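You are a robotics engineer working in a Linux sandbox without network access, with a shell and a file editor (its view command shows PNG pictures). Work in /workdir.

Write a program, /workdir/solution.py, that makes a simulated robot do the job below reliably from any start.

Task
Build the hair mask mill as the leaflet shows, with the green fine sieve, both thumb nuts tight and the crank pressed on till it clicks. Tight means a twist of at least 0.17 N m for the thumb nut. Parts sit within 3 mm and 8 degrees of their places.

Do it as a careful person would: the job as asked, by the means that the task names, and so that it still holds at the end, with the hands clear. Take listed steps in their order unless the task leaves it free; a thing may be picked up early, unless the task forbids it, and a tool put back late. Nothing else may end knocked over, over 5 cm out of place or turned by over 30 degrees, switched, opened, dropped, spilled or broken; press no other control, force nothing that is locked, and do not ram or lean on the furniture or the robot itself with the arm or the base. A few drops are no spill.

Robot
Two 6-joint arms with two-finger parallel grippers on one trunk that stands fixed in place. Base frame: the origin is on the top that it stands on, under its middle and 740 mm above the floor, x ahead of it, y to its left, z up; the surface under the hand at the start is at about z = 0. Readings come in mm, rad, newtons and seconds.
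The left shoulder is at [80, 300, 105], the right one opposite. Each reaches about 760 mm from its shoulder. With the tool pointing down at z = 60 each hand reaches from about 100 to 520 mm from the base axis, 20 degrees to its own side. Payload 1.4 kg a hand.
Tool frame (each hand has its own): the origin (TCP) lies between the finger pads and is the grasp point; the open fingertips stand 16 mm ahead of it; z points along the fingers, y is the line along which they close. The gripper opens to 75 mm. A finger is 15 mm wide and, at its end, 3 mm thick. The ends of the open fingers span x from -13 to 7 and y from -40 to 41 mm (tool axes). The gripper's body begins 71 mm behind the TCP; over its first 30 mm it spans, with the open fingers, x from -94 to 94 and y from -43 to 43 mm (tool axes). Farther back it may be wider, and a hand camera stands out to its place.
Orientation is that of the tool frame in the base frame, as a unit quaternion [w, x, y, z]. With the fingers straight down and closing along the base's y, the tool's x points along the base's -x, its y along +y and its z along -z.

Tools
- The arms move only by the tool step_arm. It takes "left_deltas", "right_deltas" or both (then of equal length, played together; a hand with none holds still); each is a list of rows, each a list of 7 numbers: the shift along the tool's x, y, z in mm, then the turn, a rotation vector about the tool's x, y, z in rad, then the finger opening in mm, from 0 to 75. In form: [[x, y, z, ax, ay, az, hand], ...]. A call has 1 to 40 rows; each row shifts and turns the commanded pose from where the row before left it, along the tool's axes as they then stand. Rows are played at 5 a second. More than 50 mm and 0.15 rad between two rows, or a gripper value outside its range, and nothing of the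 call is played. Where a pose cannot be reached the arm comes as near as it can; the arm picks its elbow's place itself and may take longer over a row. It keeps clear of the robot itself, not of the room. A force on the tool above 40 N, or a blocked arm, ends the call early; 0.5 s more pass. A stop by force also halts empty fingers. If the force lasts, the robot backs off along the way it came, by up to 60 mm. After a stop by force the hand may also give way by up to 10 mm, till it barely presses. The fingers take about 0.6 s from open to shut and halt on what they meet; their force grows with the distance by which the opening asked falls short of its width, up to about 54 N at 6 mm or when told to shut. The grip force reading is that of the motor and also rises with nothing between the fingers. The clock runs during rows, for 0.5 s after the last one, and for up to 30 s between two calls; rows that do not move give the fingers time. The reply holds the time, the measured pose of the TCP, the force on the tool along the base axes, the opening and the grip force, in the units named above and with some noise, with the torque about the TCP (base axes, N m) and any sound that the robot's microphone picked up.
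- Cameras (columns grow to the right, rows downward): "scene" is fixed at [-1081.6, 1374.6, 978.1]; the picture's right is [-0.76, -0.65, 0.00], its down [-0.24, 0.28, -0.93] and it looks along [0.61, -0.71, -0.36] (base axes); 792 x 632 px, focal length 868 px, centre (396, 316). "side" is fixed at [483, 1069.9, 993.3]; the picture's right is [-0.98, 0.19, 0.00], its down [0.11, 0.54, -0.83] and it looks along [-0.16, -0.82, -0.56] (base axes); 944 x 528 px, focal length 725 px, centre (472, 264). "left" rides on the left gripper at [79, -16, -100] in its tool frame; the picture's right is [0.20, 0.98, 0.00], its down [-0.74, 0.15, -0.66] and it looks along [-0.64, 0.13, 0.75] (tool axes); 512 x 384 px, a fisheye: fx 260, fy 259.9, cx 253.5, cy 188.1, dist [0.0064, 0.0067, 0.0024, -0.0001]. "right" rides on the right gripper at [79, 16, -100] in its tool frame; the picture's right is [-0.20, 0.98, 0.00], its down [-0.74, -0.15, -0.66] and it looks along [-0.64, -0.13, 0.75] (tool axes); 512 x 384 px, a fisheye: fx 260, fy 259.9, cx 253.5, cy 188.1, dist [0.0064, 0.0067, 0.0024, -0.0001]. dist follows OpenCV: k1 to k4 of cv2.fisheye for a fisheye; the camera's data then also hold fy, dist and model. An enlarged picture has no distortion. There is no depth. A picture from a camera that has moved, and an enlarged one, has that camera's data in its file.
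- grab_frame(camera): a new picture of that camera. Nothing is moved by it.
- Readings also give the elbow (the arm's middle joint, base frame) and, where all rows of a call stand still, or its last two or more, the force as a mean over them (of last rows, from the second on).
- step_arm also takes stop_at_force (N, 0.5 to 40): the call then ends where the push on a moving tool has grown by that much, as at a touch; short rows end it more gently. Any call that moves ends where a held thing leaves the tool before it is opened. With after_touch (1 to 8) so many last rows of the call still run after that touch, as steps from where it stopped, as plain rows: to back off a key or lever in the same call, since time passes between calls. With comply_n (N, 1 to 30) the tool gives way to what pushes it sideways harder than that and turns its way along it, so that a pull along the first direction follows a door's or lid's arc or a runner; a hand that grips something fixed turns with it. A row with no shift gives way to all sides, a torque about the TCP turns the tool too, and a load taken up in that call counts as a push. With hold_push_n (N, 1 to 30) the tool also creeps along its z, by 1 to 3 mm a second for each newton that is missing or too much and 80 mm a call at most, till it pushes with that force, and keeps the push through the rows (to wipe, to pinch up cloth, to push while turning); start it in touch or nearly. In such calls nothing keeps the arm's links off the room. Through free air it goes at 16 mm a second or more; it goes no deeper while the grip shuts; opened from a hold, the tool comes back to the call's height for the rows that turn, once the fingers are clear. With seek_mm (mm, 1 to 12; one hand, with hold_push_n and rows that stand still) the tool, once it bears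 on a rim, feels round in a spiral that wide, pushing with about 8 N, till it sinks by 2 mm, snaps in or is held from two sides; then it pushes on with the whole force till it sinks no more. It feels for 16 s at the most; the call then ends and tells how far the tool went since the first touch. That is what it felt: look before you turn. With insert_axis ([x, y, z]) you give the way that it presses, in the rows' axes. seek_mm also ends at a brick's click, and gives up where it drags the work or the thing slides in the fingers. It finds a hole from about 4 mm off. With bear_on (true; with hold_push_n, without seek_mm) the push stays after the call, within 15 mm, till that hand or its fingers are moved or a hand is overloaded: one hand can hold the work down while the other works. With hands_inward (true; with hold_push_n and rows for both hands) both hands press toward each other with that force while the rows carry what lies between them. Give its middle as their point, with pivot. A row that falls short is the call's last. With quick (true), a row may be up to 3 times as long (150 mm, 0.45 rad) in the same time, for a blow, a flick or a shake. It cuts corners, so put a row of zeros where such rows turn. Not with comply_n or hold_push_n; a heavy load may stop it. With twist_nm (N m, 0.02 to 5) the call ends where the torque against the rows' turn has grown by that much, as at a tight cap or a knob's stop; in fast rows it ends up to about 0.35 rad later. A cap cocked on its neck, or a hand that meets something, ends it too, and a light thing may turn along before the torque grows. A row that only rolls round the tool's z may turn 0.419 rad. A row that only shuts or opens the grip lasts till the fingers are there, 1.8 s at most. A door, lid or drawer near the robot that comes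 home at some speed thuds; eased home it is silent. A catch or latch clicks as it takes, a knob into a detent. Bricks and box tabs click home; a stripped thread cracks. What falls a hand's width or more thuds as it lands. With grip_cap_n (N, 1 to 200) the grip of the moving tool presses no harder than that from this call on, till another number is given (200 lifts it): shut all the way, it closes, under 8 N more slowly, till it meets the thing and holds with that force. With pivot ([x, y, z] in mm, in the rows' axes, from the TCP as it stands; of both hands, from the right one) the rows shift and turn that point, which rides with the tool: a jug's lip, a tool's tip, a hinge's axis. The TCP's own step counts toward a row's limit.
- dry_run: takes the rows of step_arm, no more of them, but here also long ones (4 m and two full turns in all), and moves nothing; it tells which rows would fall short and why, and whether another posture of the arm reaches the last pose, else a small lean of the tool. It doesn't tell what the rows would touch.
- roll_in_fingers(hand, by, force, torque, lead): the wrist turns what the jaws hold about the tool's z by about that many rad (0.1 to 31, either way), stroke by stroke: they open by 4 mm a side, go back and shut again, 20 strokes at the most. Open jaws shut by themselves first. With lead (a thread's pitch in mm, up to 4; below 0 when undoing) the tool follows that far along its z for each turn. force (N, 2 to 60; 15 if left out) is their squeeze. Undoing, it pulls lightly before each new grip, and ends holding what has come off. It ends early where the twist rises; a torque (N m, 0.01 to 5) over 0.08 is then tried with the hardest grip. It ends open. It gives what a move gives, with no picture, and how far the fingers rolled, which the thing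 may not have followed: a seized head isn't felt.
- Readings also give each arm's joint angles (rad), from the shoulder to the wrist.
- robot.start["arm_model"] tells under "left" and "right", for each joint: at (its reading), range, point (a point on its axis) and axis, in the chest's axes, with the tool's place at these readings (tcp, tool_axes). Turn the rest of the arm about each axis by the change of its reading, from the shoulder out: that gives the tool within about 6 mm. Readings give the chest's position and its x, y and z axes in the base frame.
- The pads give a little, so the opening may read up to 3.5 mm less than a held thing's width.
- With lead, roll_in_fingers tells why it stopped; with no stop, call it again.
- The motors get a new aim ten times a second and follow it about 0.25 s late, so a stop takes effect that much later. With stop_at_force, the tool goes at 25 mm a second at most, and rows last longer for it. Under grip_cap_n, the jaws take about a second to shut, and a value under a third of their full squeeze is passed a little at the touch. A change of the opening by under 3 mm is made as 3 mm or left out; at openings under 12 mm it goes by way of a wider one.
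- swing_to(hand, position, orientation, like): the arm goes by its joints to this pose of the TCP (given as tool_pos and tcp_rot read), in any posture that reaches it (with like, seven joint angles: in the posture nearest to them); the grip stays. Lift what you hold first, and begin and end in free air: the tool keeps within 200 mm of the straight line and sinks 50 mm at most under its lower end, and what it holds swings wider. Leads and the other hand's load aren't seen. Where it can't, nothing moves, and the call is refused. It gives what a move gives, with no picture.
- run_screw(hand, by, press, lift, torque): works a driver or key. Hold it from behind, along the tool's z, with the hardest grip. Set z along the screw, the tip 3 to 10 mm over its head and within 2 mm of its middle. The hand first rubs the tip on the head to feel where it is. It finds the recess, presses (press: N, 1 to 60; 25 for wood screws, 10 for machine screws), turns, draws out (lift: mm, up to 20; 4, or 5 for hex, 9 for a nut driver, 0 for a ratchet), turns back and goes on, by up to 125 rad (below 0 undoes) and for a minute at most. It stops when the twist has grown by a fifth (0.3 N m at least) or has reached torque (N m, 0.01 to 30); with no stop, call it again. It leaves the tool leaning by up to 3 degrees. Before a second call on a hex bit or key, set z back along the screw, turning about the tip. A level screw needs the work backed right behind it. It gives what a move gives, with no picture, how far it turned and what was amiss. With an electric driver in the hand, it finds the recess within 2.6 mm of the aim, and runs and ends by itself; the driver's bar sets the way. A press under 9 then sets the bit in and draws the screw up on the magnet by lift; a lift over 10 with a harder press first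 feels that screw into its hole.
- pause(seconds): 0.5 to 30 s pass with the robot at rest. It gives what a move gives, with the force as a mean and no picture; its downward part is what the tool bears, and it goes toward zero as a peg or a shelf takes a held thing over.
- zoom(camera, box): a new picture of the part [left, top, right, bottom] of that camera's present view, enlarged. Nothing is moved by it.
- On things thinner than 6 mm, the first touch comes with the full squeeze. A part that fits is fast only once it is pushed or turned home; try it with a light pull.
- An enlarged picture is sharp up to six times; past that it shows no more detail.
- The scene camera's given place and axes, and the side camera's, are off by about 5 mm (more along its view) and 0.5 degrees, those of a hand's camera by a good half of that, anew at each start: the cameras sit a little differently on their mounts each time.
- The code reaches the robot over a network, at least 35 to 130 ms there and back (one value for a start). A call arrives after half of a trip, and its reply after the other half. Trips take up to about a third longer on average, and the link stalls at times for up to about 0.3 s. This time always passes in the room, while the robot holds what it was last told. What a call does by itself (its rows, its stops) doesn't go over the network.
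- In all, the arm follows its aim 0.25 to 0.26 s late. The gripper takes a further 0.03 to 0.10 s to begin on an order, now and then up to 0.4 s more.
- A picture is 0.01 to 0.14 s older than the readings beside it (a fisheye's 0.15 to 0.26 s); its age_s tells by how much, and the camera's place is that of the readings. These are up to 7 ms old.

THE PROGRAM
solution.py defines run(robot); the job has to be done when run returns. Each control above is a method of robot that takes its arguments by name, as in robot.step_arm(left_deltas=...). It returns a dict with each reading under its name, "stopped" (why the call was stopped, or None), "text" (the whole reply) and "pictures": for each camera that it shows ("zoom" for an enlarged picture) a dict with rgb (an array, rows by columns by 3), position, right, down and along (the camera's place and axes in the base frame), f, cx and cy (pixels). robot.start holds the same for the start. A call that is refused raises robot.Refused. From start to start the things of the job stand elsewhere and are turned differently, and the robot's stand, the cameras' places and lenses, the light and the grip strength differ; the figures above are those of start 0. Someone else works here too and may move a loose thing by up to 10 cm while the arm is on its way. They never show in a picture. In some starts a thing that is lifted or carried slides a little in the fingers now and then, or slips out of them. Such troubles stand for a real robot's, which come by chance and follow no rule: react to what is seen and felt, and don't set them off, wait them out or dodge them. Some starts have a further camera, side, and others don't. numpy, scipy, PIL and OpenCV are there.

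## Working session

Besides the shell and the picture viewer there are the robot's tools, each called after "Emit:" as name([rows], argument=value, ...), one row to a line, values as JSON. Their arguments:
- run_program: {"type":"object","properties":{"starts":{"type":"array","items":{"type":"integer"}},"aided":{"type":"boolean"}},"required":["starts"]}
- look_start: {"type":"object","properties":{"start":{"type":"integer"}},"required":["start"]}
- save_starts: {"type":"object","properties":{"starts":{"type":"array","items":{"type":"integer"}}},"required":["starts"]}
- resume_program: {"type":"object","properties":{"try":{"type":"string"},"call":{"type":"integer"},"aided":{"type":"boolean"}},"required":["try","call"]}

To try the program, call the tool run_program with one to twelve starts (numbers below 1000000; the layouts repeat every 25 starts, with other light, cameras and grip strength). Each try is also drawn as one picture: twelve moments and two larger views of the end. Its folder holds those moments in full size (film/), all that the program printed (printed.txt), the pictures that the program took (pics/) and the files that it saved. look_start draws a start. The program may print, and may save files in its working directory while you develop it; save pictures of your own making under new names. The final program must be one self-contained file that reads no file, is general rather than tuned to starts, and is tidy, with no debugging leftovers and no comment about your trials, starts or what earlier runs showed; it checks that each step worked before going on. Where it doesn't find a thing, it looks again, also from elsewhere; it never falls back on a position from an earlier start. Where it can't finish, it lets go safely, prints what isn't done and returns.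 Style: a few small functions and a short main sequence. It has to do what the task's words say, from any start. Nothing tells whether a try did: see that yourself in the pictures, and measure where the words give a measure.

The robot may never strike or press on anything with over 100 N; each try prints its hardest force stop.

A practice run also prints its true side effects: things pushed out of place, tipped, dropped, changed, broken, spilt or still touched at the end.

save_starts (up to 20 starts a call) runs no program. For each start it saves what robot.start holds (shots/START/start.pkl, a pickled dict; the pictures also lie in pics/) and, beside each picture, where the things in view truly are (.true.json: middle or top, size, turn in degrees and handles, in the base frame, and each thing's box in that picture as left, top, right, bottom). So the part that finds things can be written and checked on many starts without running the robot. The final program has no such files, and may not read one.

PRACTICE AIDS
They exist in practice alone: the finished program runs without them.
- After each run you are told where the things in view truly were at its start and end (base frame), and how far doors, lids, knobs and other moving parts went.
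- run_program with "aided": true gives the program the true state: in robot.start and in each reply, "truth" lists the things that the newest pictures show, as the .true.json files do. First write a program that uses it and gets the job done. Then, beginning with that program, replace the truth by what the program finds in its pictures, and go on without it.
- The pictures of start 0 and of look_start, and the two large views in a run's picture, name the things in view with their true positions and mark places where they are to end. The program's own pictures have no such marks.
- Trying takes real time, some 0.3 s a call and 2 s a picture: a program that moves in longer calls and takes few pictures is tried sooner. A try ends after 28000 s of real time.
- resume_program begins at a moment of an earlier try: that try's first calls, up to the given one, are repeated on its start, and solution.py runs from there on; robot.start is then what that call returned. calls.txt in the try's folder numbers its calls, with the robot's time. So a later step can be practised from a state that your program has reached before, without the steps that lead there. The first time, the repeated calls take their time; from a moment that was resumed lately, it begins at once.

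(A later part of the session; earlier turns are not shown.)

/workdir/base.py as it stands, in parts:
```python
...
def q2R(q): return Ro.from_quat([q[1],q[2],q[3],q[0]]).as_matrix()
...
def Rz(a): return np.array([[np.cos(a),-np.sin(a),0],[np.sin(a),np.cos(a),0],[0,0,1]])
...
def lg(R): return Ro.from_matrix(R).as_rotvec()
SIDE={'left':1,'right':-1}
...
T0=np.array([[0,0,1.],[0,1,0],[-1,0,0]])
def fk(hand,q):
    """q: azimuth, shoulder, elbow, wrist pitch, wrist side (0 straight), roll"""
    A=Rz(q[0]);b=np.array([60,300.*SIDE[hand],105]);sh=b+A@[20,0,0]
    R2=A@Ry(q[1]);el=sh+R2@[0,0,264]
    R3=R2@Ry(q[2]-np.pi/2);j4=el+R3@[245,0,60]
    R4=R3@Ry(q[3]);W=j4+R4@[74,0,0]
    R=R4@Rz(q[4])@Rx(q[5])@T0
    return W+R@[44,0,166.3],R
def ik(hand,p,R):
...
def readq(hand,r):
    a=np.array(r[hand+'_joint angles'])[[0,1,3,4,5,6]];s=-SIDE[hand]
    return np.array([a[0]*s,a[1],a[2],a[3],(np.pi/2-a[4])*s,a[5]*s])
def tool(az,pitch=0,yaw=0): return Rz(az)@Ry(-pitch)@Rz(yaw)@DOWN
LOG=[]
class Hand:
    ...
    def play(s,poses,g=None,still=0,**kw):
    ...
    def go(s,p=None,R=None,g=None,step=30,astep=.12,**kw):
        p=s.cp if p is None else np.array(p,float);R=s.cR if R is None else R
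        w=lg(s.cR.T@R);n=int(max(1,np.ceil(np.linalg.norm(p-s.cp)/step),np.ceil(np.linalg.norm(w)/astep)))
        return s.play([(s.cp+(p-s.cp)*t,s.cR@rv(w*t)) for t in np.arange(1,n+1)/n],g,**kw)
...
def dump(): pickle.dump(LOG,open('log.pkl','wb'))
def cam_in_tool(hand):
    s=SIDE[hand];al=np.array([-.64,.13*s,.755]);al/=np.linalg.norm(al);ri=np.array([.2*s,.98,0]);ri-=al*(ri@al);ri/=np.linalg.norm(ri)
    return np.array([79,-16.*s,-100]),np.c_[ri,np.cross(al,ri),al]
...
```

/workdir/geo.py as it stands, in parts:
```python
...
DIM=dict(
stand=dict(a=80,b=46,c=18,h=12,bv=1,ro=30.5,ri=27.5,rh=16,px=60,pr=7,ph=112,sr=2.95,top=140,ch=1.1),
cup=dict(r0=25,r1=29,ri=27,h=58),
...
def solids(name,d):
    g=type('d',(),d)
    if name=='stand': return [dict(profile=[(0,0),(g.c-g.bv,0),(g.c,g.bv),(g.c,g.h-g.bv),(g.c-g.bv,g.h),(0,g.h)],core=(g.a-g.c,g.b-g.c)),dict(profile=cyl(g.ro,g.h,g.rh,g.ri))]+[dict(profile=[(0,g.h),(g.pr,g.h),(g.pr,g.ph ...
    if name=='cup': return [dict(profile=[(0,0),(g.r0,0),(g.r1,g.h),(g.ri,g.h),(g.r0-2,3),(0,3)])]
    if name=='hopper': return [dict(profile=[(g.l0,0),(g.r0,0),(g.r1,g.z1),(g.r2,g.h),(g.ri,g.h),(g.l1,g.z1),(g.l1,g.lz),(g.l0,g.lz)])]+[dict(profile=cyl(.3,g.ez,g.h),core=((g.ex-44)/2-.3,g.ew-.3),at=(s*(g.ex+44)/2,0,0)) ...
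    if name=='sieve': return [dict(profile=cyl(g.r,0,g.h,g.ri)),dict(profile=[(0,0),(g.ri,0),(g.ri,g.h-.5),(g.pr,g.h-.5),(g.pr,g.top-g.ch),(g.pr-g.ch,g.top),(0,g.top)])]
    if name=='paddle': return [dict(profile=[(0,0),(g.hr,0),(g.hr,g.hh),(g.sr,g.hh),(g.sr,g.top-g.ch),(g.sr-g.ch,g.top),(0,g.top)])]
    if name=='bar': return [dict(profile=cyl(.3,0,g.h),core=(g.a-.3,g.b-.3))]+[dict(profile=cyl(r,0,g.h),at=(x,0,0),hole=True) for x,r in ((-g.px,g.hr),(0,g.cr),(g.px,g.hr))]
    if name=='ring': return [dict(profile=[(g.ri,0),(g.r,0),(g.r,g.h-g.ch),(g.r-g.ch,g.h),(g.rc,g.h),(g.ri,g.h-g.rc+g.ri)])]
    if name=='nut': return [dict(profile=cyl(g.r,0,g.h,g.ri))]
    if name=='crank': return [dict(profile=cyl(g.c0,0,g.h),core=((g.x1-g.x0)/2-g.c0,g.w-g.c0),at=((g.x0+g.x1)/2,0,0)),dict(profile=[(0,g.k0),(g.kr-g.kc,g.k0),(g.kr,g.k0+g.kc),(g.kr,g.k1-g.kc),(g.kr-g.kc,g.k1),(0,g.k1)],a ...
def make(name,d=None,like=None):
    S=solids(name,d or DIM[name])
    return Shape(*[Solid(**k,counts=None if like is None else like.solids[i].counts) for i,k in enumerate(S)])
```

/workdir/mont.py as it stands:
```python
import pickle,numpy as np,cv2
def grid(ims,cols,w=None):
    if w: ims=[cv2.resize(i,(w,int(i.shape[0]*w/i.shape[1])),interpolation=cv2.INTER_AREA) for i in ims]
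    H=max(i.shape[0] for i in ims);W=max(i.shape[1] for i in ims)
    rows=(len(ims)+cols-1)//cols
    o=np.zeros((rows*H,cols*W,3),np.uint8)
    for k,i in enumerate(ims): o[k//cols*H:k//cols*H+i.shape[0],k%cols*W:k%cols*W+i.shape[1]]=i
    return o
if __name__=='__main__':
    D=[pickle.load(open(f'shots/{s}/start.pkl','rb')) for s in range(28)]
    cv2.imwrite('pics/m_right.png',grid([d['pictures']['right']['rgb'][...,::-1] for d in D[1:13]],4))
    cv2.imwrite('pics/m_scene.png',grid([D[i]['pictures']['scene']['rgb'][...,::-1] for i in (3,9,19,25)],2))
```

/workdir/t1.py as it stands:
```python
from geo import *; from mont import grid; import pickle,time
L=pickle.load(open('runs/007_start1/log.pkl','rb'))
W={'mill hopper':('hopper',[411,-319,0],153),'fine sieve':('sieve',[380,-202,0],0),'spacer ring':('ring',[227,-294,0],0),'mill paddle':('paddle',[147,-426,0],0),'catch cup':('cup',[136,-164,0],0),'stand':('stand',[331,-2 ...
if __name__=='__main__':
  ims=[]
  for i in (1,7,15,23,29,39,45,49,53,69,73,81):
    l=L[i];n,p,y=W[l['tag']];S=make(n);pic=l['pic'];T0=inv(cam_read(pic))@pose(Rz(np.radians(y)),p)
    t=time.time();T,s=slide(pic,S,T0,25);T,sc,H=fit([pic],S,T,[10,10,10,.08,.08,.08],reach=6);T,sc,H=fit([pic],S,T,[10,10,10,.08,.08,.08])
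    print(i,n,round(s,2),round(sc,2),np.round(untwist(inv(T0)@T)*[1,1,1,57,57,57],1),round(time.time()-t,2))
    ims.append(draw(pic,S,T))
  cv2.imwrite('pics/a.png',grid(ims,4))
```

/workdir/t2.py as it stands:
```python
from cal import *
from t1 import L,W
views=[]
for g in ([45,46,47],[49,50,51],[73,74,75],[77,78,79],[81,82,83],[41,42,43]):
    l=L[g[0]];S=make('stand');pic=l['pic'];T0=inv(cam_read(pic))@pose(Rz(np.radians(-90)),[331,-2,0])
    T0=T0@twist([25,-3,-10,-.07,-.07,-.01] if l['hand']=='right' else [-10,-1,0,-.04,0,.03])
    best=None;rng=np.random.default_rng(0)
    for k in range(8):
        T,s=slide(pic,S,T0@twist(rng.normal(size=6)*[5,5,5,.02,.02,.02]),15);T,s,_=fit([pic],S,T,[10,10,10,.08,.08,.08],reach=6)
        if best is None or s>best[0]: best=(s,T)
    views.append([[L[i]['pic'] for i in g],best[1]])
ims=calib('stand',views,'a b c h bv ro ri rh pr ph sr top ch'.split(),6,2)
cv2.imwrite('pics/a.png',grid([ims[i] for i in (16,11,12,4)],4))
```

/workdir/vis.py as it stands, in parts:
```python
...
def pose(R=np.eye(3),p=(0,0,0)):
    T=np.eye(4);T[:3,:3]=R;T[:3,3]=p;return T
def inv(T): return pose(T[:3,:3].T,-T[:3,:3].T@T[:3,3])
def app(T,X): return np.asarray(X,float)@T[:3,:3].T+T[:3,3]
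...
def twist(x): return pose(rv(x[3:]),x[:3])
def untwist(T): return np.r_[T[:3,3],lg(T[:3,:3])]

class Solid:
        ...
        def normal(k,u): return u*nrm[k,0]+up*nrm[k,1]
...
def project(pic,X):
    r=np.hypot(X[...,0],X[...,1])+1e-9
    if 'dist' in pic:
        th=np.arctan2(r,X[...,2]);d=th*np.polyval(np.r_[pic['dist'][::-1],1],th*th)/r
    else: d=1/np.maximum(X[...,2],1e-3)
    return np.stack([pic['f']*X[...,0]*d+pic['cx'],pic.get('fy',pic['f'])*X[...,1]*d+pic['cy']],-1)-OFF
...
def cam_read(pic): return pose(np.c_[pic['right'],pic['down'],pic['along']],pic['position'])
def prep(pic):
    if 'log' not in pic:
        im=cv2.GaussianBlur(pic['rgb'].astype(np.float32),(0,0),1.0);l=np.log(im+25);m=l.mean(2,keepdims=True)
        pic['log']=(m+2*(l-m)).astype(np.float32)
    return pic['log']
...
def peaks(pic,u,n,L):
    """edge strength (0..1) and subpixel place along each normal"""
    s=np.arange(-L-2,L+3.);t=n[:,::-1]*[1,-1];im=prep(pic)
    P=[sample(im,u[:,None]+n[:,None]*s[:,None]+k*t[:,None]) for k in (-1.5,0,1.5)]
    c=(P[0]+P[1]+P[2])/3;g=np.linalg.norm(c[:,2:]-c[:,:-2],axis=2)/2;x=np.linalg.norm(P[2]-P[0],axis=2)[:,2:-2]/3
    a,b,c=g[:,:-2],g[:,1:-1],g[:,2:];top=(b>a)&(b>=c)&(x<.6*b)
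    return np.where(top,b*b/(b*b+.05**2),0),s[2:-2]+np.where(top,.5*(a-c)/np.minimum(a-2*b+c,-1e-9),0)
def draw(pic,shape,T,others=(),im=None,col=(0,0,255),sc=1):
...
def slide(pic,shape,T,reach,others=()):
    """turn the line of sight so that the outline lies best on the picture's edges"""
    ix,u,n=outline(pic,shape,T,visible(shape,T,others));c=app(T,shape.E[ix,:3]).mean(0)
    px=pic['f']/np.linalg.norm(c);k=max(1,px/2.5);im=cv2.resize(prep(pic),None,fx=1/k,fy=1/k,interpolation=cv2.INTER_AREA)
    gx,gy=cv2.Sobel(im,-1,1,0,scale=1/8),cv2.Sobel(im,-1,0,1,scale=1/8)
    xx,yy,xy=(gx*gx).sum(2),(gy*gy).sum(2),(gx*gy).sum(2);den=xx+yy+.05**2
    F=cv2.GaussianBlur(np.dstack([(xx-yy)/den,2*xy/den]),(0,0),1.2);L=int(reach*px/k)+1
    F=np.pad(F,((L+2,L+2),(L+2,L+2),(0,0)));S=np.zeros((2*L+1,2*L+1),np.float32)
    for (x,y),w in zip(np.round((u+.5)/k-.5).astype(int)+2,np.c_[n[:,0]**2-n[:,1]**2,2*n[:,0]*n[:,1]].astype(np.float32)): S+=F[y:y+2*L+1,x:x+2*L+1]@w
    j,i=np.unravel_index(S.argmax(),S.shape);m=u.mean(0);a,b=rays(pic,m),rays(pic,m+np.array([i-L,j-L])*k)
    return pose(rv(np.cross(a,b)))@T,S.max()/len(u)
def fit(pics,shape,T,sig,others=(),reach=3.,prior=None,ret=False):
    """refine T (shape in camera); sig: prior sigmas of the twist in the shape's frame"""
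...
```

View /workdir/pics/a.png

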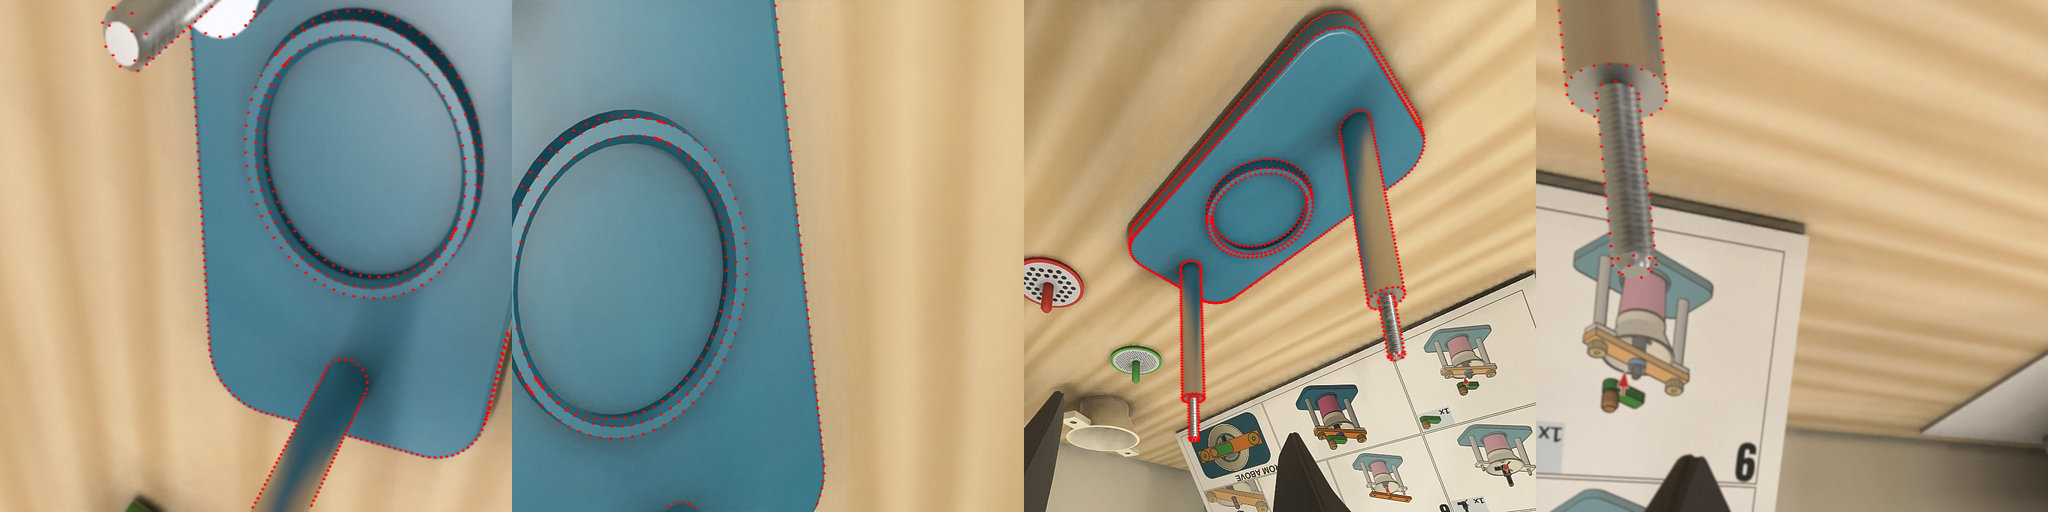

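```bash
cd /workdir; python3 - <<'E'
s=open('vis.py').read()
s=s.replace("""l=np.log(im+25);m=l.mean(2,keepdims=True)
        pic['log']=(m+2*(l-m)).astype(np.float32)""","""m=im.mean(2,keepdims=True)
        pic['log']=(m+2*(im-m)).astype(np.float32)""")
s=s.replace("""a,b,c=g[:,:-2],g[:,1:-1],g[:,2:];top=(b>a)&(b>=c)&(x<.6*b)
    return np.where(top,b*b/(b*b+.05**2),0)""","""floor=.05*(c[:,2:-2].mean(2)+25);a,b,c=g[:,:-2],g[:,1:-1],g[:,2:];top=(b>a)&(b>=c)&(x<.6*b)
    return np.where(top,b*b/(b*b+floor**2),0)""")
s=s.replace("den=xx+yy+.05**2","den=xx+yy+(.05*(im.mean(2)+25))**2")
open('vis.py','w').write(s)
s=open('geo.py').read()
s=s.replace("stand=dict(a=80,b=46,c=18,h=12,bv=1,ro=30.5,ri=27.5,rh=16,px=60,pr=7,ph=112,sr=2.95,top=140,ch=1.1)","stand=dict(a=80,b=46,c=18.3,z0=3,h0=13,h=14,bv=1,ro=30,ri=27.4,rh=19,px=60,pr=7,ph=112,sr=2.95,top=140,ch=1.)")
s=s.replace("[(0,0),(g.c-g.bv,0),(g.c,g.bv),(g.c,g.h-g.bv),(g.c-g.bv,g.h),(0,g.h)]","[(0,g.z0),(g.c,g.z0),(g.c,g.h0),(g.c-g.bv,g.h),(0,g.h)]")
open('geo.py','w').write(s)
E
sed -i "s/'a b c h bv ro ri rh pr ph sr top ch'/'a b c z0 h0 h ro ri rh pr ph sr ch'/" t2.py; python3 t2.py
cat > t3.py <<'E'
from geo import *; from base import *
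S=make('stand');Tw=pose(Rz(-np.pi/2),[331,-2,0]);rng=np.random.default_rng(0);out=[]
for run in ('006','007'):
  L=pickle.load(open(f'runs/{run}_start1/log.pkl','rb'))
  for i,l in enumerate(L):
    if l['tag'] not in ('stand','survey','stand full','g75') or 'dist' not in l['pic']: continue
    pic=l['pic'];T0=inv(cam_read(pic))@Tw;T1=T0@twist([25,-3,-10,-.07,-.07,-.01] if l['hand']=='right' else [-10,-1,0,-.04,0,.03])
    best=None
    for k in range(6):
        try: T,s=slide(pic,S,T1@twist(rng.normal(size=6)*[5,5,5,.02,.02,.02]),25);T,s,H=fit([pic],S,T,[10,10,10,.08,.08,.08],reach=6)
        except Exception as e: continue
        if best is None or s>best[0]: best=(s,T,H)
    if best is None: continue
    s,T,H=best;T,s,H=fit([pic],S,T,[10,10,10,.08,.08,.08],reach=2)
    h=l['hand'];tr=pose(q2R(l['r'][h+'_tcp_rot']),l['r'][h+'_tool_pos']);tt=Tw@inv(T)@inv(cam_read(pic))@tr
    print(run,i,h,round(s,2),np.round(readq(h,l['r']),2),np.round(tt[:3,3]-tr[:3,3],1),np.round(np.degrees(lg(tt[:3,:3]@tr[:3,:3].T)),1),np.round(np.sqrt(np.diag(np.linalg.inv(H)))[3:]*57,2))
    out.append(dict(hand=h,s=s,T=T,H=H,r=l['r'],cam=cam_read(pic),cp=l['cp'],cR=l['cR']))
pickle.dump(out,open('standfits.pkl','wb'))
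E
python3 t3.py
```

```text
stand [0.67, 0.6, 0.62, 0.72, 0.67, 0.69] a=79.71(0.02) b=45.60(0.01) c=18.17(0.05) z0=3.60(0.07) h0=13.30(0.06) h=14.95(0.06) ro=29.94(0.01) ri=27.41(0.01) rh=19.30(0.05) pr=6.94(0.00) ph=112.21(0.02) sr=2.93(0.00) ch=0.99(0.02)
006 0 right 0.7 [ 0.   -0.36  1.58  1.47  0.01  0.  ] [-0.7  1.  15.5] [ 0.5 -6.1  0.9] [0.29 0.29 0.28]
006 1 right 0.69 [ 0.49 -0.36  1.58  1.48  0.02 -0.01] [-4.6 13.5 11.7] [ 3.4 -4.9  0.9] [0.26 0.26 0.23]
006 2 right 0.67 [ 0.99 -0.36  1.58  1.49  0.02 -0.01] [-16.6  21.6  11.1] [ 4.9 -2.4  0.8] [0.34 0.25 0.28]
006 3 right 0.67 [ 0.75  0.11  1.22  1.38 -0.01  0.01] [-10.4  17.7   8.8] [ 4.1 -4.3  0.9] [0.2  0.18 0.26]
006 4 right 0.69 [0.75 0.06 1.41 1.37 0.02 0.59] [-7.  16.8  7. ] [ 3.9 -4.   1.3] [0.23 0.15 0.21]
006 5 right 0.58 [0.55 0.16 1.39 1.17 0.1  1.12] [-7.8 10.  15.9] [ 3.2 -5.4  1.5] [0.25 0.2  0.25]
006 6 right 0.69 [ 0.94  0.34  1.16  1.29 -0.02  0.46] [-11.3  19.4   5.7] [ 4.8 -2.9  0.7] [0.19 0.12 0.21]
006 7 right 0.66 [ 0.8   0.52  0.91  1.46 -0.   -1.2 ] [-13.   18.7   3.1] [ 4.6 -3.2  0.6] [0.11 0.14 0.12]
006 8 right 0.74 [ 1.03  0.22  1.28  1.28 -0.06 -1.1 ] [-18.6  18.    6.5] [ 4.9 -2.3  1.5] [0.19 0.35 0.36]
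006 9 right 0.72 [ 0.62  0.36  1.18  1.24  0.06 -0.26] [-6.  15.1  5.7] [ 3.7 -4.6  1.2] [0.11 0.15 0.15]
006 10 right 0.68 [0.78 0.04 1.54 1.14 0.04 0.76] [-8.6 15.3  9.3] [ 3.9 -4.   0.7] [0.22 0.14 0.22]
006 11 right 0.67 [ 0.89  0.22  1.28  1.23 -0.01 -0.11] [-11.5  19.7   7.2] [ 4.7 -3.2  0.5] [0.16 0.19 0.34]
006 12 right 0.68 [0.8  0.28 1.28 1.09 0.   0.34] [-9.9 16.4  9. ] [ 3.8 -4.   1.2] [0.14 0.12 0.25]
006 13 right 0.72 [ 0.98  0.46  1.03  1.2  -0.05  0.12] [-12.1  21.    6.3] [ 4.6 -2.3  0.6] [0.22 0.17 0.3 ]
006 14 right 0.69 [ 0.   -0.18  1.67  1.34 -0.01  0.01] [ 3.4 -1.1  7.1] [ 1.1 -6.4  1.3] [0.28 0.29 0.38]
006 19 left 0.72 [-0.   -0.36  1.57  1.47 -0.01 -0.01] [-2.5  0.1  0.9] [ 0.8 -2.3 -1.9] [0.26 0.23 0.26]
006 20 left 0.73 [-0.49 -0.37  1.57  1.47 -0.02  0.01] [-3.  -3.2  0.1] [-0.  -2.8 -1.7] [0.23 0.23 0.21]
006 21 left 0.71 [-0.99 -0.36  1.58  1.48 -0.02  0.01] [-5.6 -7.5  1.1] [-0.6 -2.3 -1.4] [0.29 0.25 0.25]
006 22 left 0.68 [-0.75  0.11  1.22  1.39  0.   -0.  ] [-3.1 -6.5 -2.1] [-0.1 -2.6 -2.1] [0.19 0.16 0.19]
006 23 left 0.66 [-1.    0.1   1.54  1.11  0.05  0.6 ] [-2.4 -7.  -1.9] [-0.5 -2.1 -1.5] [0.14 0.13 0.16]
006 24 left 0.74 [-0.94  0.3   1.26  1.1   0.05 -0.34] [-5.7 -7.  -3.2] [-0.1 -2.6 -2.2] [0.15 0.11 0.25]
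006 25 left 0.71 [-0.68  0.36  1.18  1.15 -0.06  0.22] [-3.6 -3.6 -0.3] [-0.2 -2.7 -1.3] [0.13 0.18 0.17]
006 26 left 0.72 [-0.74  0.02  1.58  1.2  -0.04 -1.13] [-5.2 -6.7 -1.4] [-0.4 -2.6 -2.1] [0.18 0.12 0.21]
006 27 left 0.68 [-0.76  0.2   1.45  1.01 -0.04 -0.8 ] [-4.7 -5.7 -2.3] [-0.1 -2.5 -1.3] [0.14 0.11 0.21]
006 28 left 0.7 [-0.73  0.56  0.88  1.34 -0.04 -0.77] [-4.6 -8.5 -2.7] [-0.4 -2.7 -1.9] [0.11 0.14 0.17]
006 29 left 0.72 [-0.77  0.11  1.36  1.31 -0.04 -0.98] [-5.7 -6.1 -2.2] [-0.3 -2.5 -2. ] [0.2  0.13 0.22]
006 30 left 0.73 [-0.62  0.37  1.04  1.32 -0.07  0.42] [-2.7 -4.8 -0.3] [ 0.1 -2.6 -1.5] [0.11 0.16 0.13]
006 31 left 0.73 [-0.89  0.08  1.42  1.21  0.01 -0.28] [-4.5 -5.9 -2.5] [-0.2 -2.4 -2. ] [0.21 0.13 0.18]
006 32 left 0.66 [-0.95  0.18  1.38  1.23  0.03  0.39] [-1.8 -7.1 -2.9] [-0.7 -2.3 -1.6] [0.14 0.13 0.17]
006 33 left 0.69 [-0.01 -0.17  1.67  1.32  0.01  0.01] [-0.6  1.5 -2.4] [ 0.3 -2.4 -2.4] [0.27 0.27 0.37]
007 40 right 0.67 [ 0.98  0.21  1.39  1.25 -0.03 -0.94] [-17.3  20.9   3.5] [ 4.9 -2.3  0.9] [0.14 0.2  0.18]
007 44 right 0.63 [0.67 0.23 1.39 1.24 0.03 0.94] [-5.9 13.3  6.3] [ 3.7 -4.5  1.4] [0.14 0.13 0.21]
007 48 right 0.66 [ 0.81 -0.14  1.8   0.9   0.02  0.01] [-11.4  16.5  13.1] [ 4.2 -3.5  0.6] [0.2  0.15 0.22]
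007 72 left 0.68 [-0.84  0.28  1.27  1.32  0.02 -0.91] [-6.7 -7.9 -3.1] [-0.5 -2.5 -2.3] [0.2  0.13 0.21]
007 76 left 0.73 [-1.12  0.3   1.27  1.33  0.07  0.99] [-3.1 -6.9 -2.3] [-1.3 -2.1 -1.6] [0.19 0.34 0.25]
007 80 left 0.71 [-0.98 -0.06  1.69  0.99  0.05  0.07] [-4.3 -6.9 -1.6] [-0.1 -2.7 -1.9] [0.17 0.12 0.2 ]
```

```bash
cd /workdir; cat > t4.py <<'E'
from geo import *; from base import *
from scipy.optimize import least_squares
D=pickle.load(open('standfits.pkl','rb'));Tw=pose(Rz(-np.pi/2),[331,-2,0])
np.set_printoptions(precision=2,suppress=True,linewidth=200)
for h in SIDE:
    d=[x for x in D if x['hand']==h];c,M=cam_in_tool(h)
    tr=[pose(q2R(x['r'][h+'_tcp_rot']),x['r'][h+'_tool_pos']) for x in d]
    C=np.mean([inv(t)@x['cam'] for t,x in zip(tr,d)],0);U,_,V=np.linalg.svd(C[:3,:3]);C[:3,:3]=U@V
    print(C[:3].tolist())
    Q=[ik(h,*(lambda t:(t[:3,3],t[:3,:3]))(x['cam']@inv(C))) for x in d];E=[ik(h,x['cp'],x['cR'])-q for x,q in zip(d,Q)]
    print('cmd-meas deg');print(np.degrees(E).T)
    def res(v,use,show=False):
        out=[]
        for x,q,e in zip(d,Q,E):
            a1=q[1];a2=q[1]+q[2]-np.pi/2;a3=a2+q[3];l3=np.cos(a3)*.2+np.sin(a3)*.0;l2=.25*np.cos(a2)+.06*np.sin(a2)+l3;l1=.264*np.sin(a1)*1.3+l2
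            qq=q+v[:6]+use[0]*np.array([0,l1*v[12],l2*v[13],l3*v[14],0,0])+use[1]*v[15:21]*np.clip(e/.008,-1,1)+use[3]*v[27:33]*(q-np.mean(Q,0))
            p,R=fk(h,qq);T=inv(pose(R,p)@C@twist(v[6:12]))@Tw@twist(v[21:27]*use[2])
            r=untwist(inv(x['T'])@T);out.append(np.linalg.cholesky(x['H']).T@r*.5)
            if show: out[-1]=np.r_[app(inv(x['T'])@T,[0,0,130])-[0,0,130],r[3:]*57.3]
        if show: return np.array(out)
        return np.r_[np.concatenate(out),v/np.r_[[.05]*6,[3]*3,[.006]*3,[.1]*3,[.01]*6,[2,2,2,.005,.005,.005],[.03]*6]]
    for use in ([0,0,0,0],[1,0,0,0],[1,1,0,0],[1,1,1,0],[1,1,1,1]):
        s=least_squares(res,np.zeros(33),args=(use,),x_scale='jac',loss='soft_l1');v=s.x
        print(h,use,round(s.cost,1),'rms',res(v,use,True).std(0),'\n off',np.degrees(v[:6]),'cam',v[6:9],np.degrees(v[9:12]),'sag',v[12:15],'back',np.degrees(v[15:21]),'w',v[21:24],np.degrees(v[24:27]),'gain',v[27:33]*100)
E
python3 t4.py
```

```text
[[0.2042676408939527, -0.7386434396728143, -0.6424022103884238, 78.78419653983669], [0.9789150742951601, 0.1541914976115292, 0.133978578071327, -16.451411834336977], [9.056113967007081e-05, -0.6562246955827153, 0.7545655310879581, -101.39273855916515]]
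cmd-meas deg
[[ 0.1  -0.81 -0.45  0.11 -0.36  0.48  0.17 -0.34 -0.46  0.1  -0.5   0.44 -0.34 -0.44  0.37  9.21  7.67  8.6 ]
 [ 0.04  0.5   0.33  0.58 -1.34  0.91  0.91 -1.16  0.8   1.29 -0.83  0.79 -0.96  0.9  -0.71 -3.97 -3.61 -5.35]
 [-0.31 -0.49 -0.65 -0.98  1.01 -0.74 -0.61  0.9  -1.06 -1.78  0.92 -0.46  0.59 -1.1   0.64  7.67  5.96  7.64]
 [ 0.98  0.83  0.51 -1.07 -1.18 -1.12  0.68  0.93 -0.94  1.41 -1.09 -0.8  -0.68  0.91  1.19 -5.37 -5.14 -6.55]
 [ 0.61  1.04  0.89 -0.14  0.99 -0.38 -0.72  0.43  0.43 -0.11  0.83 -0.84  0.72  0.64 -0.69 -3.97 -1.75 -3.07]
 [ 0.47 -0.8  -0.68  0.11  0.62 -0.77  0.75 -0.85  0.6   0.4  -0.81  0.72 -0.95  0.96 -0.65 -2.47 -1.46 -3.69]]
left [0, 0, 0, 0] 136.7 rms [1.26 1.07 1.64 0.16 0.38 0.36] 
 off [-1.    0.08  0.85 -2.22  0.26  1.57] cam [-0.35 -2.3  -4.06] [-0.55  0.08  0.12] sag [0. 0. 0.] back [0. 0. 0. 0. 0. 0.] w [0. 0. 0.] [0. 0. 0.] gain [0. 0. 0. 0. 0. 0.]
left [1, 0, 0, 0] 116.1 rms [1.46 0.96 1.56 0.38 0.35 0.32] 
 off [-0.87 -2.33  1.83 -2.49  0.04  1.58] cam [-1.72 -2.69  0.58] [0.03 0.27 0.44] sag [ 0.06 -0.02  0.06] back [0. 0. 0. 0. 0. 0.] w [0. 0. 0.] [0. 0. 0.] gain [0. 0. 0. 0. 0. 0.]
left [1, 1, 0, 0] 95.7 rms [1.57 0.8  1.54 0.33 0.39 0.27] 
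 off [-0.86 -2.01  2.63 -2.93 -0.02  1.61] cam [-1.43 -2.94 -0.3 ] [-0.17  0.29  0.45] sag [ 0.05 -0.07  0.15] back [-0.2   0.06  0.05 -0.06 -0.19 -0.13] w [0. 0. 0.] [0. 0. 0.] gain [0. 0. 0. 0. 0. 0.]
left [1, 1, 1, 0] 43.9 rms [1.04 0.52 0.77 0.13 0.24 0.25] 
 off [-0.54 -0.29  1.28 -2.58  0.12  1.86] cam [ 0.77 -0.99 -1.76] [-0.01 -0.02 -0.01] sag [ 0.02 -0.03  0.06] back [-0.17  0.03  0.03 -0.07 -0.14 -0.11] w [-0.68  2.66 -1.14] [-0.97 -0.12 -0.39] gain [0. 0. 0. 0. 0. 0.]
left [1, 1, 1, 1] 40.0 rms [0.92 0.45 0.58 0.12 0.22 0.22] 
 off [-0.42  0.89  0.21 -1.66  0.14  1.88] cam [ 0.84 -1.94 -0.95] [-0.02 -0.03 -0.02] sag [-0.   -0.05  0.05] back [-0.18  0.02  0.   -0.08 -0.14 -0.09] w [-0.24  4.5  -0.  ] [-1.03 -0.04 -0.33] gain [-0.18  0.99  0.63 -0.83  0.67 -0.24]
[[-0.2021148510495906, -0.7392175160391917, -0.6424227976699218, 78.59962245506209], [0.9793618034405408, -0.15269729608358162, -0.13241598744281252, 16.657935209045096], [-0.0002120068252944774, -0.6559275872759213, 0.7548237908965879, -99.83060007329242]]
cmd-meas deg
[[-0.29  0.53  0.64 -0.16 -0.38 -0.53  0.31 -0.48  0.4  -0.38  0.58  0.42 -0.48  0.38 -0.13  0.26 -0.04  0.94]
 [ 0.14 -0.02  0.29  0.68 -0.96  0.87  0.97  0.89 -1.23  0.95 -0.96  0.85  0.95  1.38 -0.54  0.4  -1.36 -1.06]
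 [-0.69 -0.64 -0.89 -1.31  0.52  0.93 -0.84 -0.69  1.29 -0.74  0.63 -0.98  0.51 -1.57  0.58  0.02  1.5   1.64]
 [ 0.74  0.5  -0.08 -0.82 -0.7  -1.29  0.51  0.61 -1.25 -0.68 -0.84  0.66 -0.85  1.01  0.64 -0.9  -1.   -1.06]
 [-0.56 -0.92 -1.01  0.69  0.67  1.06 -0.88  0.66 -1.31  0.87 -1.02 -0.93  0.73 -1.14  0.78 -0.64  1.15 -0.63]
 [-0.3   0.74  0.8  -0.59  0.98  0.81 -0.67 -0.67  0.91  0.94  1.16 -0.99  0.85 -0.7  -0.48 -1.06  0.27 -1.12]]
right [0, 0, 0, 0] 336.8 rms [5.58 2.79 4.95 0.56 0.72 0.46] 
 off [ 1.29 -2.92  5.25 -7.06  1.75  0.82] cam [ 6.76  2.55 -4.39] [-1.53 -0.39 -0.82] sag [0. 0. 0.] back [0. 0. 0. 0. 0. 0.] w [0. 0. 0.] [0. 0. 0.] gain [0. 0. 0. 0. 0. 0.]
right [1, 0, 0, 0] 256.0 rms [5.53 2.78 3.8  0.68 0.44 0.32] 
 off [  1.49  -6.29  14.21 -10.25   1.51   0.89] cam [ 7.02 12.61 -7.87] [-0.28 -0.46 -0.93] sag [ 0.1  -0.31  0.05] back [0. 0. 0. 0. 0. 0.] w [0. 0. 0.] [0. 0. 0.] gain [0. 0. 0. 0. 0. 0.]
right [1, 1, 0, 0] 200.5 rms [5.12 2.81 3.61 0.61 0.5  0.41] 
 off [ 1.89 -7.14 11.17 -8.84  0.87  0.86] cam [ 5.18  7.8  -4.33] [-0.47 -0.33 -0.51] sag [ 0.12 -0.19 -0.  ] back [ 0.22  0.1  -0.05 -0.01 -0.03 -0.33] w [0. 0. 0.] [0. 0. 0.] gain [0. 0. 0. 0. 0. 0.]
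right [1, 1, 1, 0] 71.5 rms [0.93 0.75 1.26 0.24 0.18 0.32] 
 off [-0.22  0.14  0.78 -6.3   1.52 -0.55] cam [ 1.6   4.05 -1.63] [-0.35  0.08  0.01] sag [ 0.01 -0.02 -0.01] back [-0.07 -0.05 -0.03 -0.02 -0.09 -0.19] w [-5.07 23.3   0.11] [-0.44  0.57  0.02] gain [0. 0. 0. 0. 0. 0.]
right [1, 1, 1, 1] 69.9 rms [0.94 0.74 1.31 0.25 0.17 0.33] 
 off [-0.21 -0.27  0.71 -5.95  1.48 -0.57] cam [ 1.62  2.94 -0.54] [-0.32  0.07  0.  ] sag [ 0.02 -0.01 -0.02] back [-0.09 -0.05 -0.04 -0.01 -0.1  -0.18] w [-4.1  22.36 -0.26] [-0.49  0.45  0.03] gain [ 0.32  0.16  0.11 -0.26 -1.76 -0.18]
```

```bash
cd /workdir
cat base.py > solution.py; cat >> solution.py <<'E'
def fixed(h,cam,P,rad,tag):
    pic=h.robot.start['pictures'][cam];X=np.c_[pic['right'],pic['down'],pic['along']].T@(P-pic['position']);u=X[:2]/X[2]*pic['f']+[pic['cx'],pic['cy']];w=rad*pic['f']/X[2]
    r=h.robot.zoom(camera=cam,box=[int(u[0]-w*1.25),int(u[1]-w),int(u[0]+w*1.25),int(u[1]+w)])
    LOG.append(dict(tag=tag,hand=h.name,pic=r['pictures']['zoom'],r={k:v for k,v in h.r.items() if k!='pictures'}))
def run(robot):
    h=Hand(robot,'left')
    for yaw,g in ((0,75),(1.57,75),(1.57,10),(-1.57,30)):
        h.go([330,300,140],tool(0,0,yaw),g=g,still=4)
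        fixed(h,'scene',h.p+[0,0,100],150,'grip');fixed(h,'scene',h.p+[0,0,35],75,'grip')
    h.go([330,300,150],tool(0,.2),g=75);fixed(h,'scene',np.array([200,300,220.]),280,'arm')
    for n,P,rad in (('stand',[331,-102,70],90),('hopper',[335,-387,23],70),('crank',[199,105,10],50),('paddle',[175,-422,36],50)): fixed(h,'scene',np.array(P,float),rad,n)
    q0=ik('left',h.cp,h.cR);D=[]
    for d in [.1]*16+[-.1]*26+[.1]*24+[0]*3:
        q0=q0+np.radians(d)*np.array([1,1,-1,1,1,1]);r=h.play([fk('left',q0)]);D.append((r['t'],q0,ik('left',h.p,h.R),readq('left',r),h.F))
    print(r['text'])
    LOG.append(dict(tag='fr',D=D))
    print(robot.dry_run(left_deltas=[[0,0,-200,0,0,0,75]]))
    r=h.go(h.cp+[0,0,120]);print(r['text']);r=h.go(h.cp-[0,0,120]);print(r['text'],h.cp)
    dump()
E
```

```text
(no output)
```

Emit:
run_program(starts=[17])

```text
start 17: the program ran to its end; ended at 79 s after 90 calls; force stops 0; side effects: none; picture: runs/008_start17/film.png
truly, at the start (base frame, mm): catch cup middle [180.0, -46.0, 29.0], turned 88.0 degrees; mill hopper middle [335.0, -387.0, 23.0], turned 154.0 degrees; fine sieve middle [428.0, -255.0, 13.0], turned 154.0 degrees; mill paddle middle [175.0, -422.0, 36.0], turned -89.0 degrees; bridge bar middle [405.0, 110.0, 5.0], turned -135.0 degrees; spacer ring middle [455.0, -529.0, 5.0], turned -68.0 degrees; thumb nut middle [189.0, 31.0, 7.0], turned 108.0 degrees; thumb nut middle [501.0, -170.0, 7.0], turned 2.0 degrees; crank middle [199.0, 105.0, 10.0], turned -135.0 degrees; red comb row middle [411.0, 297.0, 21.0], turned -90.0 degrees; yellow comb row middle [411.0, 261.0, 21.0], turned -90.0 degrees; blue comb row middle [411.0, 333.0, 21.0], turned -90.0 degrees; green comb row middle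 [411.0, 369.0, 21.0], turned -90.0 degrees; thumb screw middle [396.0, 198.0, 16.0], turned -90.0 degrees; brush back middle [291.0, 312.0, 16.0], turned -90.0 degrees; coarse sieve middle [266.0, -252.0, 13.0], turned -90.0 degrees
truly, at the end (base frame, mm): catch cup middle [180.0, -46.0, 29.0], turned 88.0 degrees; mill hopper middle [335.0, -387.0, 23.0], turned 154.0 degrees; fine sieve middle [428.0, -255.0, 13.0], turned 154.0 degrees; mill paddle middle [175.0, -422.0, 36.0], turned -89.0 degrees; bridge bar middle [405.0, 110.0, 5.0], turned -135.0 degrees; spacer ring middle [455.0, -529.0, 5.0], turned -68.0 degrees; thumb nut middle [189.0, 31.0, 7.0], turned 108.0 degrees; thumb nut middle [501.0, -170.0, 7.0], turned 2.0 degrees; crank middle [199.0, 105.0, 10.0], turned -135.0 degrees; brush back middle [291.0, 312.0, 16.0], turned -90.0 degrees; red comb row middle [411.0, 297.0, 21.0], turned -90.0 degrees; blue comb row middle [411.0, 333.0, 21.0], turned -90.0 degrees; yellow comb row middle [411.0, 261.0, 21.0], turned -90.0 degrees; green comb row middle [411.0, 369.0, 21.0], turned -90.0 degrees; thumb screw middle [396.0, 198.0, 16.0], turned -90.0 degrees; coarse sieve middle [266.0, -252.0, 13.0], turned -90.0 degrees
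0.0, 1.286, 1.421, 1.557, 0.019]
right_elbow: [196.2, -299.0, 342.1]
left joints allow a turn about the tool's z of: [2.094, -2.094]
chest position: [-0.1, 0.0, 105.1]
chest axes: [[1.0, 0.0, 0.0], [0.0, 1.0, 0.0], [0.0, 0.0, 1.0]]
{'stopped': None, 'text': 'left hand would fall short: row 1 (row 1: joint 4 at its end (1 is at the shoulder); short by 131.0 mm and 0.0 rad; no clear posture reaches the last pose from here; it does with the tool turned by [0.0, -0.524, -0.017] rad about the base axes)', 'left hand would fall short': 'row 1 (row 1: joint 4 at its end (1 is at the shoulder); short by 131.0 mm and 0.0 rad; no clear posture reaches the last pose from here; it does with the tool turned by [0.0, -0.524, -0.017] rad about the base axes)', 'pictures': {}}
t: 77.1
left_tool_pos: [332.4, 308.0, 217.2]
left_tcp_rot: [0.1, -0.005, 0.995, 0.007]
left_wrist_force: [-6.3, -1.6, -5.0]
left_torque: [-0.07, -0.09, 0.05]
left_gripper_width: 74.6
left_grip_force: 0.1
left_joint angles: [-0.021, 0.051, 0.0, 1.384, 1.506, 1.581, -0.01]
left_elbow: [92.9, 300.9, 369.0]
left hand out of reach, approached as far as the arm can: row 3 (row 3: joint 4 at its end (1 is at the shoulder); short by 22.0 mm and 0.0 rad)
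right_tool_pos: [398.7, -293.8, 121.0]
right_tcp_rot: [-0.009, 0.005, 1.0, 0.007]
right_wrist_force: [-0.4, 0.3, -1.1]
right_torque: [0.01, -0.02, 0.0]
right_gripper_width: 75.0
right_grip_force: 0.0
right_joint angles: [0.009, 0.454, 0.0, 1.286, 1.421, 1.557, 0.019]
right_elbow: [196.2, -299.0, 342.1]
left joints allow a turn about the tool's z of: [2.094, -2.094]
chest position: [-0.1, 0.0, 105.1]
chest axes: [[1.0, 0.0, 0.0], [0.0, 1.0, 0.0], [0.0, 0.0, 1.0]]
t: 78.5
left_tool_pos: [323.1, 307.3, 99.5]
left_tcp_rot: [0.066, -0.005, 0.998, 0.006]
left_wrist_force: [5.5, -0.4, 2.2]
left_torque: [-0.07, 0.09, 0.05]
left_gripper_width: 74.6
left_grip_force: 0.1
left_joint angles: [-0.019, 0.016, 0.0, 1.897, 1.098, 1.583, -0.01]
left_elbow: [84.0, 300.0, 368.9]
right_tool_pos: [398.7, -293.8, 121.0]
right_tcp_rot: [-0.009, 0.005, 1.0, 0.007]
right_wrist_force: [0.3, 1.0, 0.0]
right_torque: [-0.02, 0.03, -0.02]
right_gripper_width: 75.0
right_grip_force: 0.0
right_joint angles: [0.009, 0.454, 0.0, 1.286, 1.421, 1.557, 0.019]
right_elbow: [196.2, -299.0, 342.1]
left joints allow a turn about the tool's z of: [2.094, -2.094]
chest position: [-0.1, 0.0, 105.1]
chest axes: [[1.0, 0.0, 0.0], [0.0, 1.0, 0.0], [0.0, 0.0, 1.0]] [330.27475168 311.74467295 150.09478012]
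```

```bash
cd /workdir; d=$(ls -d runs/*_start* | tail -1); echo $d; grep -v '^right\|^chest\|elbow' $d/printed.txt | cut -c1-700; cat > t5.py <<E
from mont import *; from vis import *; from base import *
L=pickle.load(open('$d/log.pkl','rb'));np.set_printoptions(precision=2,suppress=True,linewidth=200)
D=L[-1]['D']
for t,c,m,rq,F in D[::2]: print(np.degrees(c-D[0][1])[0].round(1),np.degrees(m-D[0][2]),np.degrees(c-m))
ims=[]
for l in L[:8]:
    pic=l['pic'];im=pic['rgb'][...,::-1].astype(float);im=(255*(im/255)**.6).astype(np.uint8).copy();T=inv(cam_read(pic))@pose(q2R(l['r']['left_tcp_rot']),l['r']['left_tool_pos'])
    ax=0 if len(ims)<2 else 1
    for a in range(-140,141,20):
        for z in range(-260,21,20):
            X=np.zeros(3);X[ax]=a;X[2]=z;u=project(pic,app(T,X));cv2.circle(im,tuple(np.round(u).astype(int)),4 if a==0 and z==0 else 2,(0,0,255) if a%100 and z%100 else (0,200,0),-1)
    ims.append(im)
cv2.imwrite('pics/a.png',grid([ims[i] for i in (0,1,2,3,4,6)],3,680))
E
python3 t5.py
```

```text
runs/008_start17
t: 75.8
left_tool_pos: [328.6, 306.9, 147.5]
left_tcp_rot: [0.09, -0.005, 0.996, 0.005]
left_wrist_force: [-4.5, -1.3, -3.4]
left_mean force: [-4.36, -1.54, -4.11]
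left_torque: [-0.06, -0.09, 0.08]
left_gripper_width: 74.6
left_grip_force: 0.0
left_joint angles: [-0.019, -0.009, 0.0, 1.73, 1.239, 1.578, -0.01]
left joints allow a turn about the tool's z of: [2.094, -2.094]
{'stopped': None, 'text': 'left hand would fall short: row 1 (row 1: joint 4 at its end (1 is at the shoulder); short by 131.0 mm and 0.0 rad; no clear posture reaches the last pose from here; it does with the tool turned by [0.0, -0.524, -0.017] rad about the base axes)', 'left hand would fall short': 'row 1 (row 1: joint 4 at its end (1 is at the shoulder); short by 131.0 mm and 0.0 rad; no clear posture reaches the last pose from here; it does with the tool turned by [0.0, -0.524, -0.017] rad about the base axes)', 'pictures': {}}
t: 77.1
left_tool_pos: [332.4, 308.0, 217.2]
left_tcp_rot: [0.1, -0.005, 0.995, 0.007]
left_wrist_force: [-6.3, -1.6, -5.0]
left_torque: [-0.07, -0.09, 0.05]
left_gripper_width: 74.6
left_grip_force: 0.1
left_joint angles: [-0.021, 0.051, 0.0, 1.384, 1.506, 1.581, -0.01]
left hand out of reach, approached as far as the arm can: row 3 (row 3: joint 4 at its end (1 is at the shoulder); short by 22.0 mm and 0.0 rad)
left joints allow a turn about the tool's z of: [2.094, -2.094]
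t: 78.5
left_tool_pos: [323.1, 307.3, 99.5]
left_tcp_rot: [0.066, -0.005, 0.998, 0.006]
left_wrist_force: [5.5, -0.4, 2.2]
left_torque: [-0.07, 0.09, 0.05]
left_gripper_width: 74.6
left_grip_force: 0.1
left_joint angles: [-0.019, 0.016, 0.0, 1.897, 1.098, 1.583, -0.01]
left joints allow a turn about the tool's z of: [2.094, -2.094]
0.0 [0. 0. 0. 0. 0. 0.] [ 0.49 -0.72 -0.25 -0.75  0.7  -0.61]
0.2 [ 0.18  0.07 -0.11  0.05  0.33 -0.02] [ 0.5  -0.59 -0.33 -0.6   0.57 -0.39]
0.4 [ 0.19 -0.02 -0.05 -0.04  0.45 -0.12] [ 0.7  -0.3  -0.59 -0.31  0.65 -0.09]
0.6 [ 0.72 -0.06  0.01 -0.07  0.52 -0.05] [ 0.37 -0.06 -0.86 -0.09  0.79  0.03]
0.8 [ 0.81  0.01 -0.17  0.04  0.74 -0.04] [ 0.47  0.07 -0.87  0.    0.76  0.23]
1.0 [ 0.9  -0.07 -0.11 -0.05  1.09 -0.16] [ 0.59  0.35 -1.13  0.3   0.62  0.55]
1.2 [ 1.24  0.07 -0.29  0.1   1.05 -0.05] [ 0.44  0.41 -1.15  0.34  0.85  0.63]
1.4 [ 1.41  0.16 -0.48  0.19  1.51 -0.19] [ 0.48  0.52 -1.17  0.46  0.6   0.98]
1.4 [ 1.45  0.21 -0.57  0.23  1.5  -0.15] [ 0.44  0.47 -1.07  0.42  0.6   0.94]
1.2 [ 1.42  0.12 -0.46  0.09  1.49 -0.07] [ 0.27  0.35 -0.98  0.35  0.41  0.65]
1.0 [ 1.28  0.15 -0.53  0.14  1.51 -0.08] [ 0.2   0.13 -0.71  0.11  0.2   0.47]
0.8 [ 1.35  0.   -0.41  0.05  1.38 -0.02] [-0.07  0.08 -0.63 -0.01  0.12  0.21]
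0.6 [ 1.2  -0.01 -0.26 -0.08  1.4  -0.06] [-0.11 -0.11 -0.59 -0.07 -0.09  0.05]
0.4 [ 1.07  0.02 -0.38  0.01  1.41 -0.08] [-0.18 -0.34 -0.27 -0.36 -0.31 -0.13]
0.2 [ 1.05 -0.03 -0.29 -0.03  1.3  -0.1 ] [-0.37 -0.49 -0.16 -0.52 -0.39 -0.31]
-0.0 [ 0.77 -0.05 -0.29 -0.12  1.33 -0.15] [-0.28 -0.67  0.05 -0.63 -0.62 -0.46]
-0.2 [ 0.58 -0.1  -0.18 -0.3   1.23 -0.23] [-0.29 -0.82  0.13 -0.65 -0.73 -0.58]
-0.4 [ 0.61 -0.14 -0.16 -0.27  1.01 -0.34] [-0.52 -0.98  0.32 -0.88 -0.71 -0.67]
-0.6 [ 0.23 -0.14 -0.19 -0.25  1.07 -0.6 ] [-0.34 -1.18  0.54 -1.11 -0.96 -0.61]
-0.8 [ 0.   -0.68 -0.04 -0.66  1.01 -0.94] [-0.32 -0.84  0.6  -0.89 -1.1  -0.47]
-1.0 [-0.19 -1.17  0.29 -1.07  0.47 -1.08] [-0.32 -0.55  0.47 -0.68 -0.77 -0.54]
-1.0 [-0.19 -1.19  0.31 -1.07  0.35 -1.08] [-0.33 -0.53  0.45 -0.68 -0.65 -0.53]
-0.8 [-0.15 -1.16  0.26 -1.05  0.34 -1.04] [-0.17 -0.36  0.29 -0.5  -0.44 -0.37]
-0.6 [ 0.   -1.17  0.29 -1.08  0.34 -1.13] [-0.11 -0.15  0.07 -0.28 -0.24 -0.09]
-0.4 [-0.01 -1.15  0.27 -1.07  0.45 -1.12] [ 0.09  0.03 -0.11 -0.08 -0.15  0.11]
-0.2 [ 0.01 -1.04  0.14 -0.94  0.45 -1.1 ] [ 0.27  0.12 -0.18 -0.02  0.05  0.29]
-0.0 [ 0.23 -1.08  0.15 -1.03  0.54 -1.1 ] [ 0.25  0.36 -0.4   0.28  0.16  0.49]
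0.2 [ 0.2  -0.95  0.   -0.89  0.66 -1.12] [ 0.48  0.43 -0.45  0.34  0.24  0.71]
0.4 [ 0.43 -0.97 -0.03 -0.85  0.64 -1.13] [ 0.46  0.65 -0.62  0.49  0.46  0.91]
0.6 [ 0.59 -0.97 -0.03 -0.85  0.72 -0.96] [ 0.5   0.84 -0.82  0.69  0.58  0.95]
0.8 [ 0.71 -0.8   0.03 -0.85  0.82 -0.94] [ 0.57  0.88 -1.08  0.89  0.68  1.13]
1.0 [ 1.04 -0.64  0.01 -0.87  0.89 -0.72] [ 0.44  0.92 -1.26  1.12  0.82  1.11]
1.2 [ 1.28 -0.19 -0.18 -0.32  1.06 -0.35] [ 0.41  0.67 -1.26  0.77  0.84  0.94]
1.3 [ 1.48 -0.16 -0.21 -0.32  1.03 -0.15] [ 0.3   0.74 -1.34  0.87  0.97  0.84]
1.3 [ 1.5  -0.12 -0.28 -0.3   1.02 -0.13] [ 0.28  0.7  -1.27  0.85  0.98  0.82]
```

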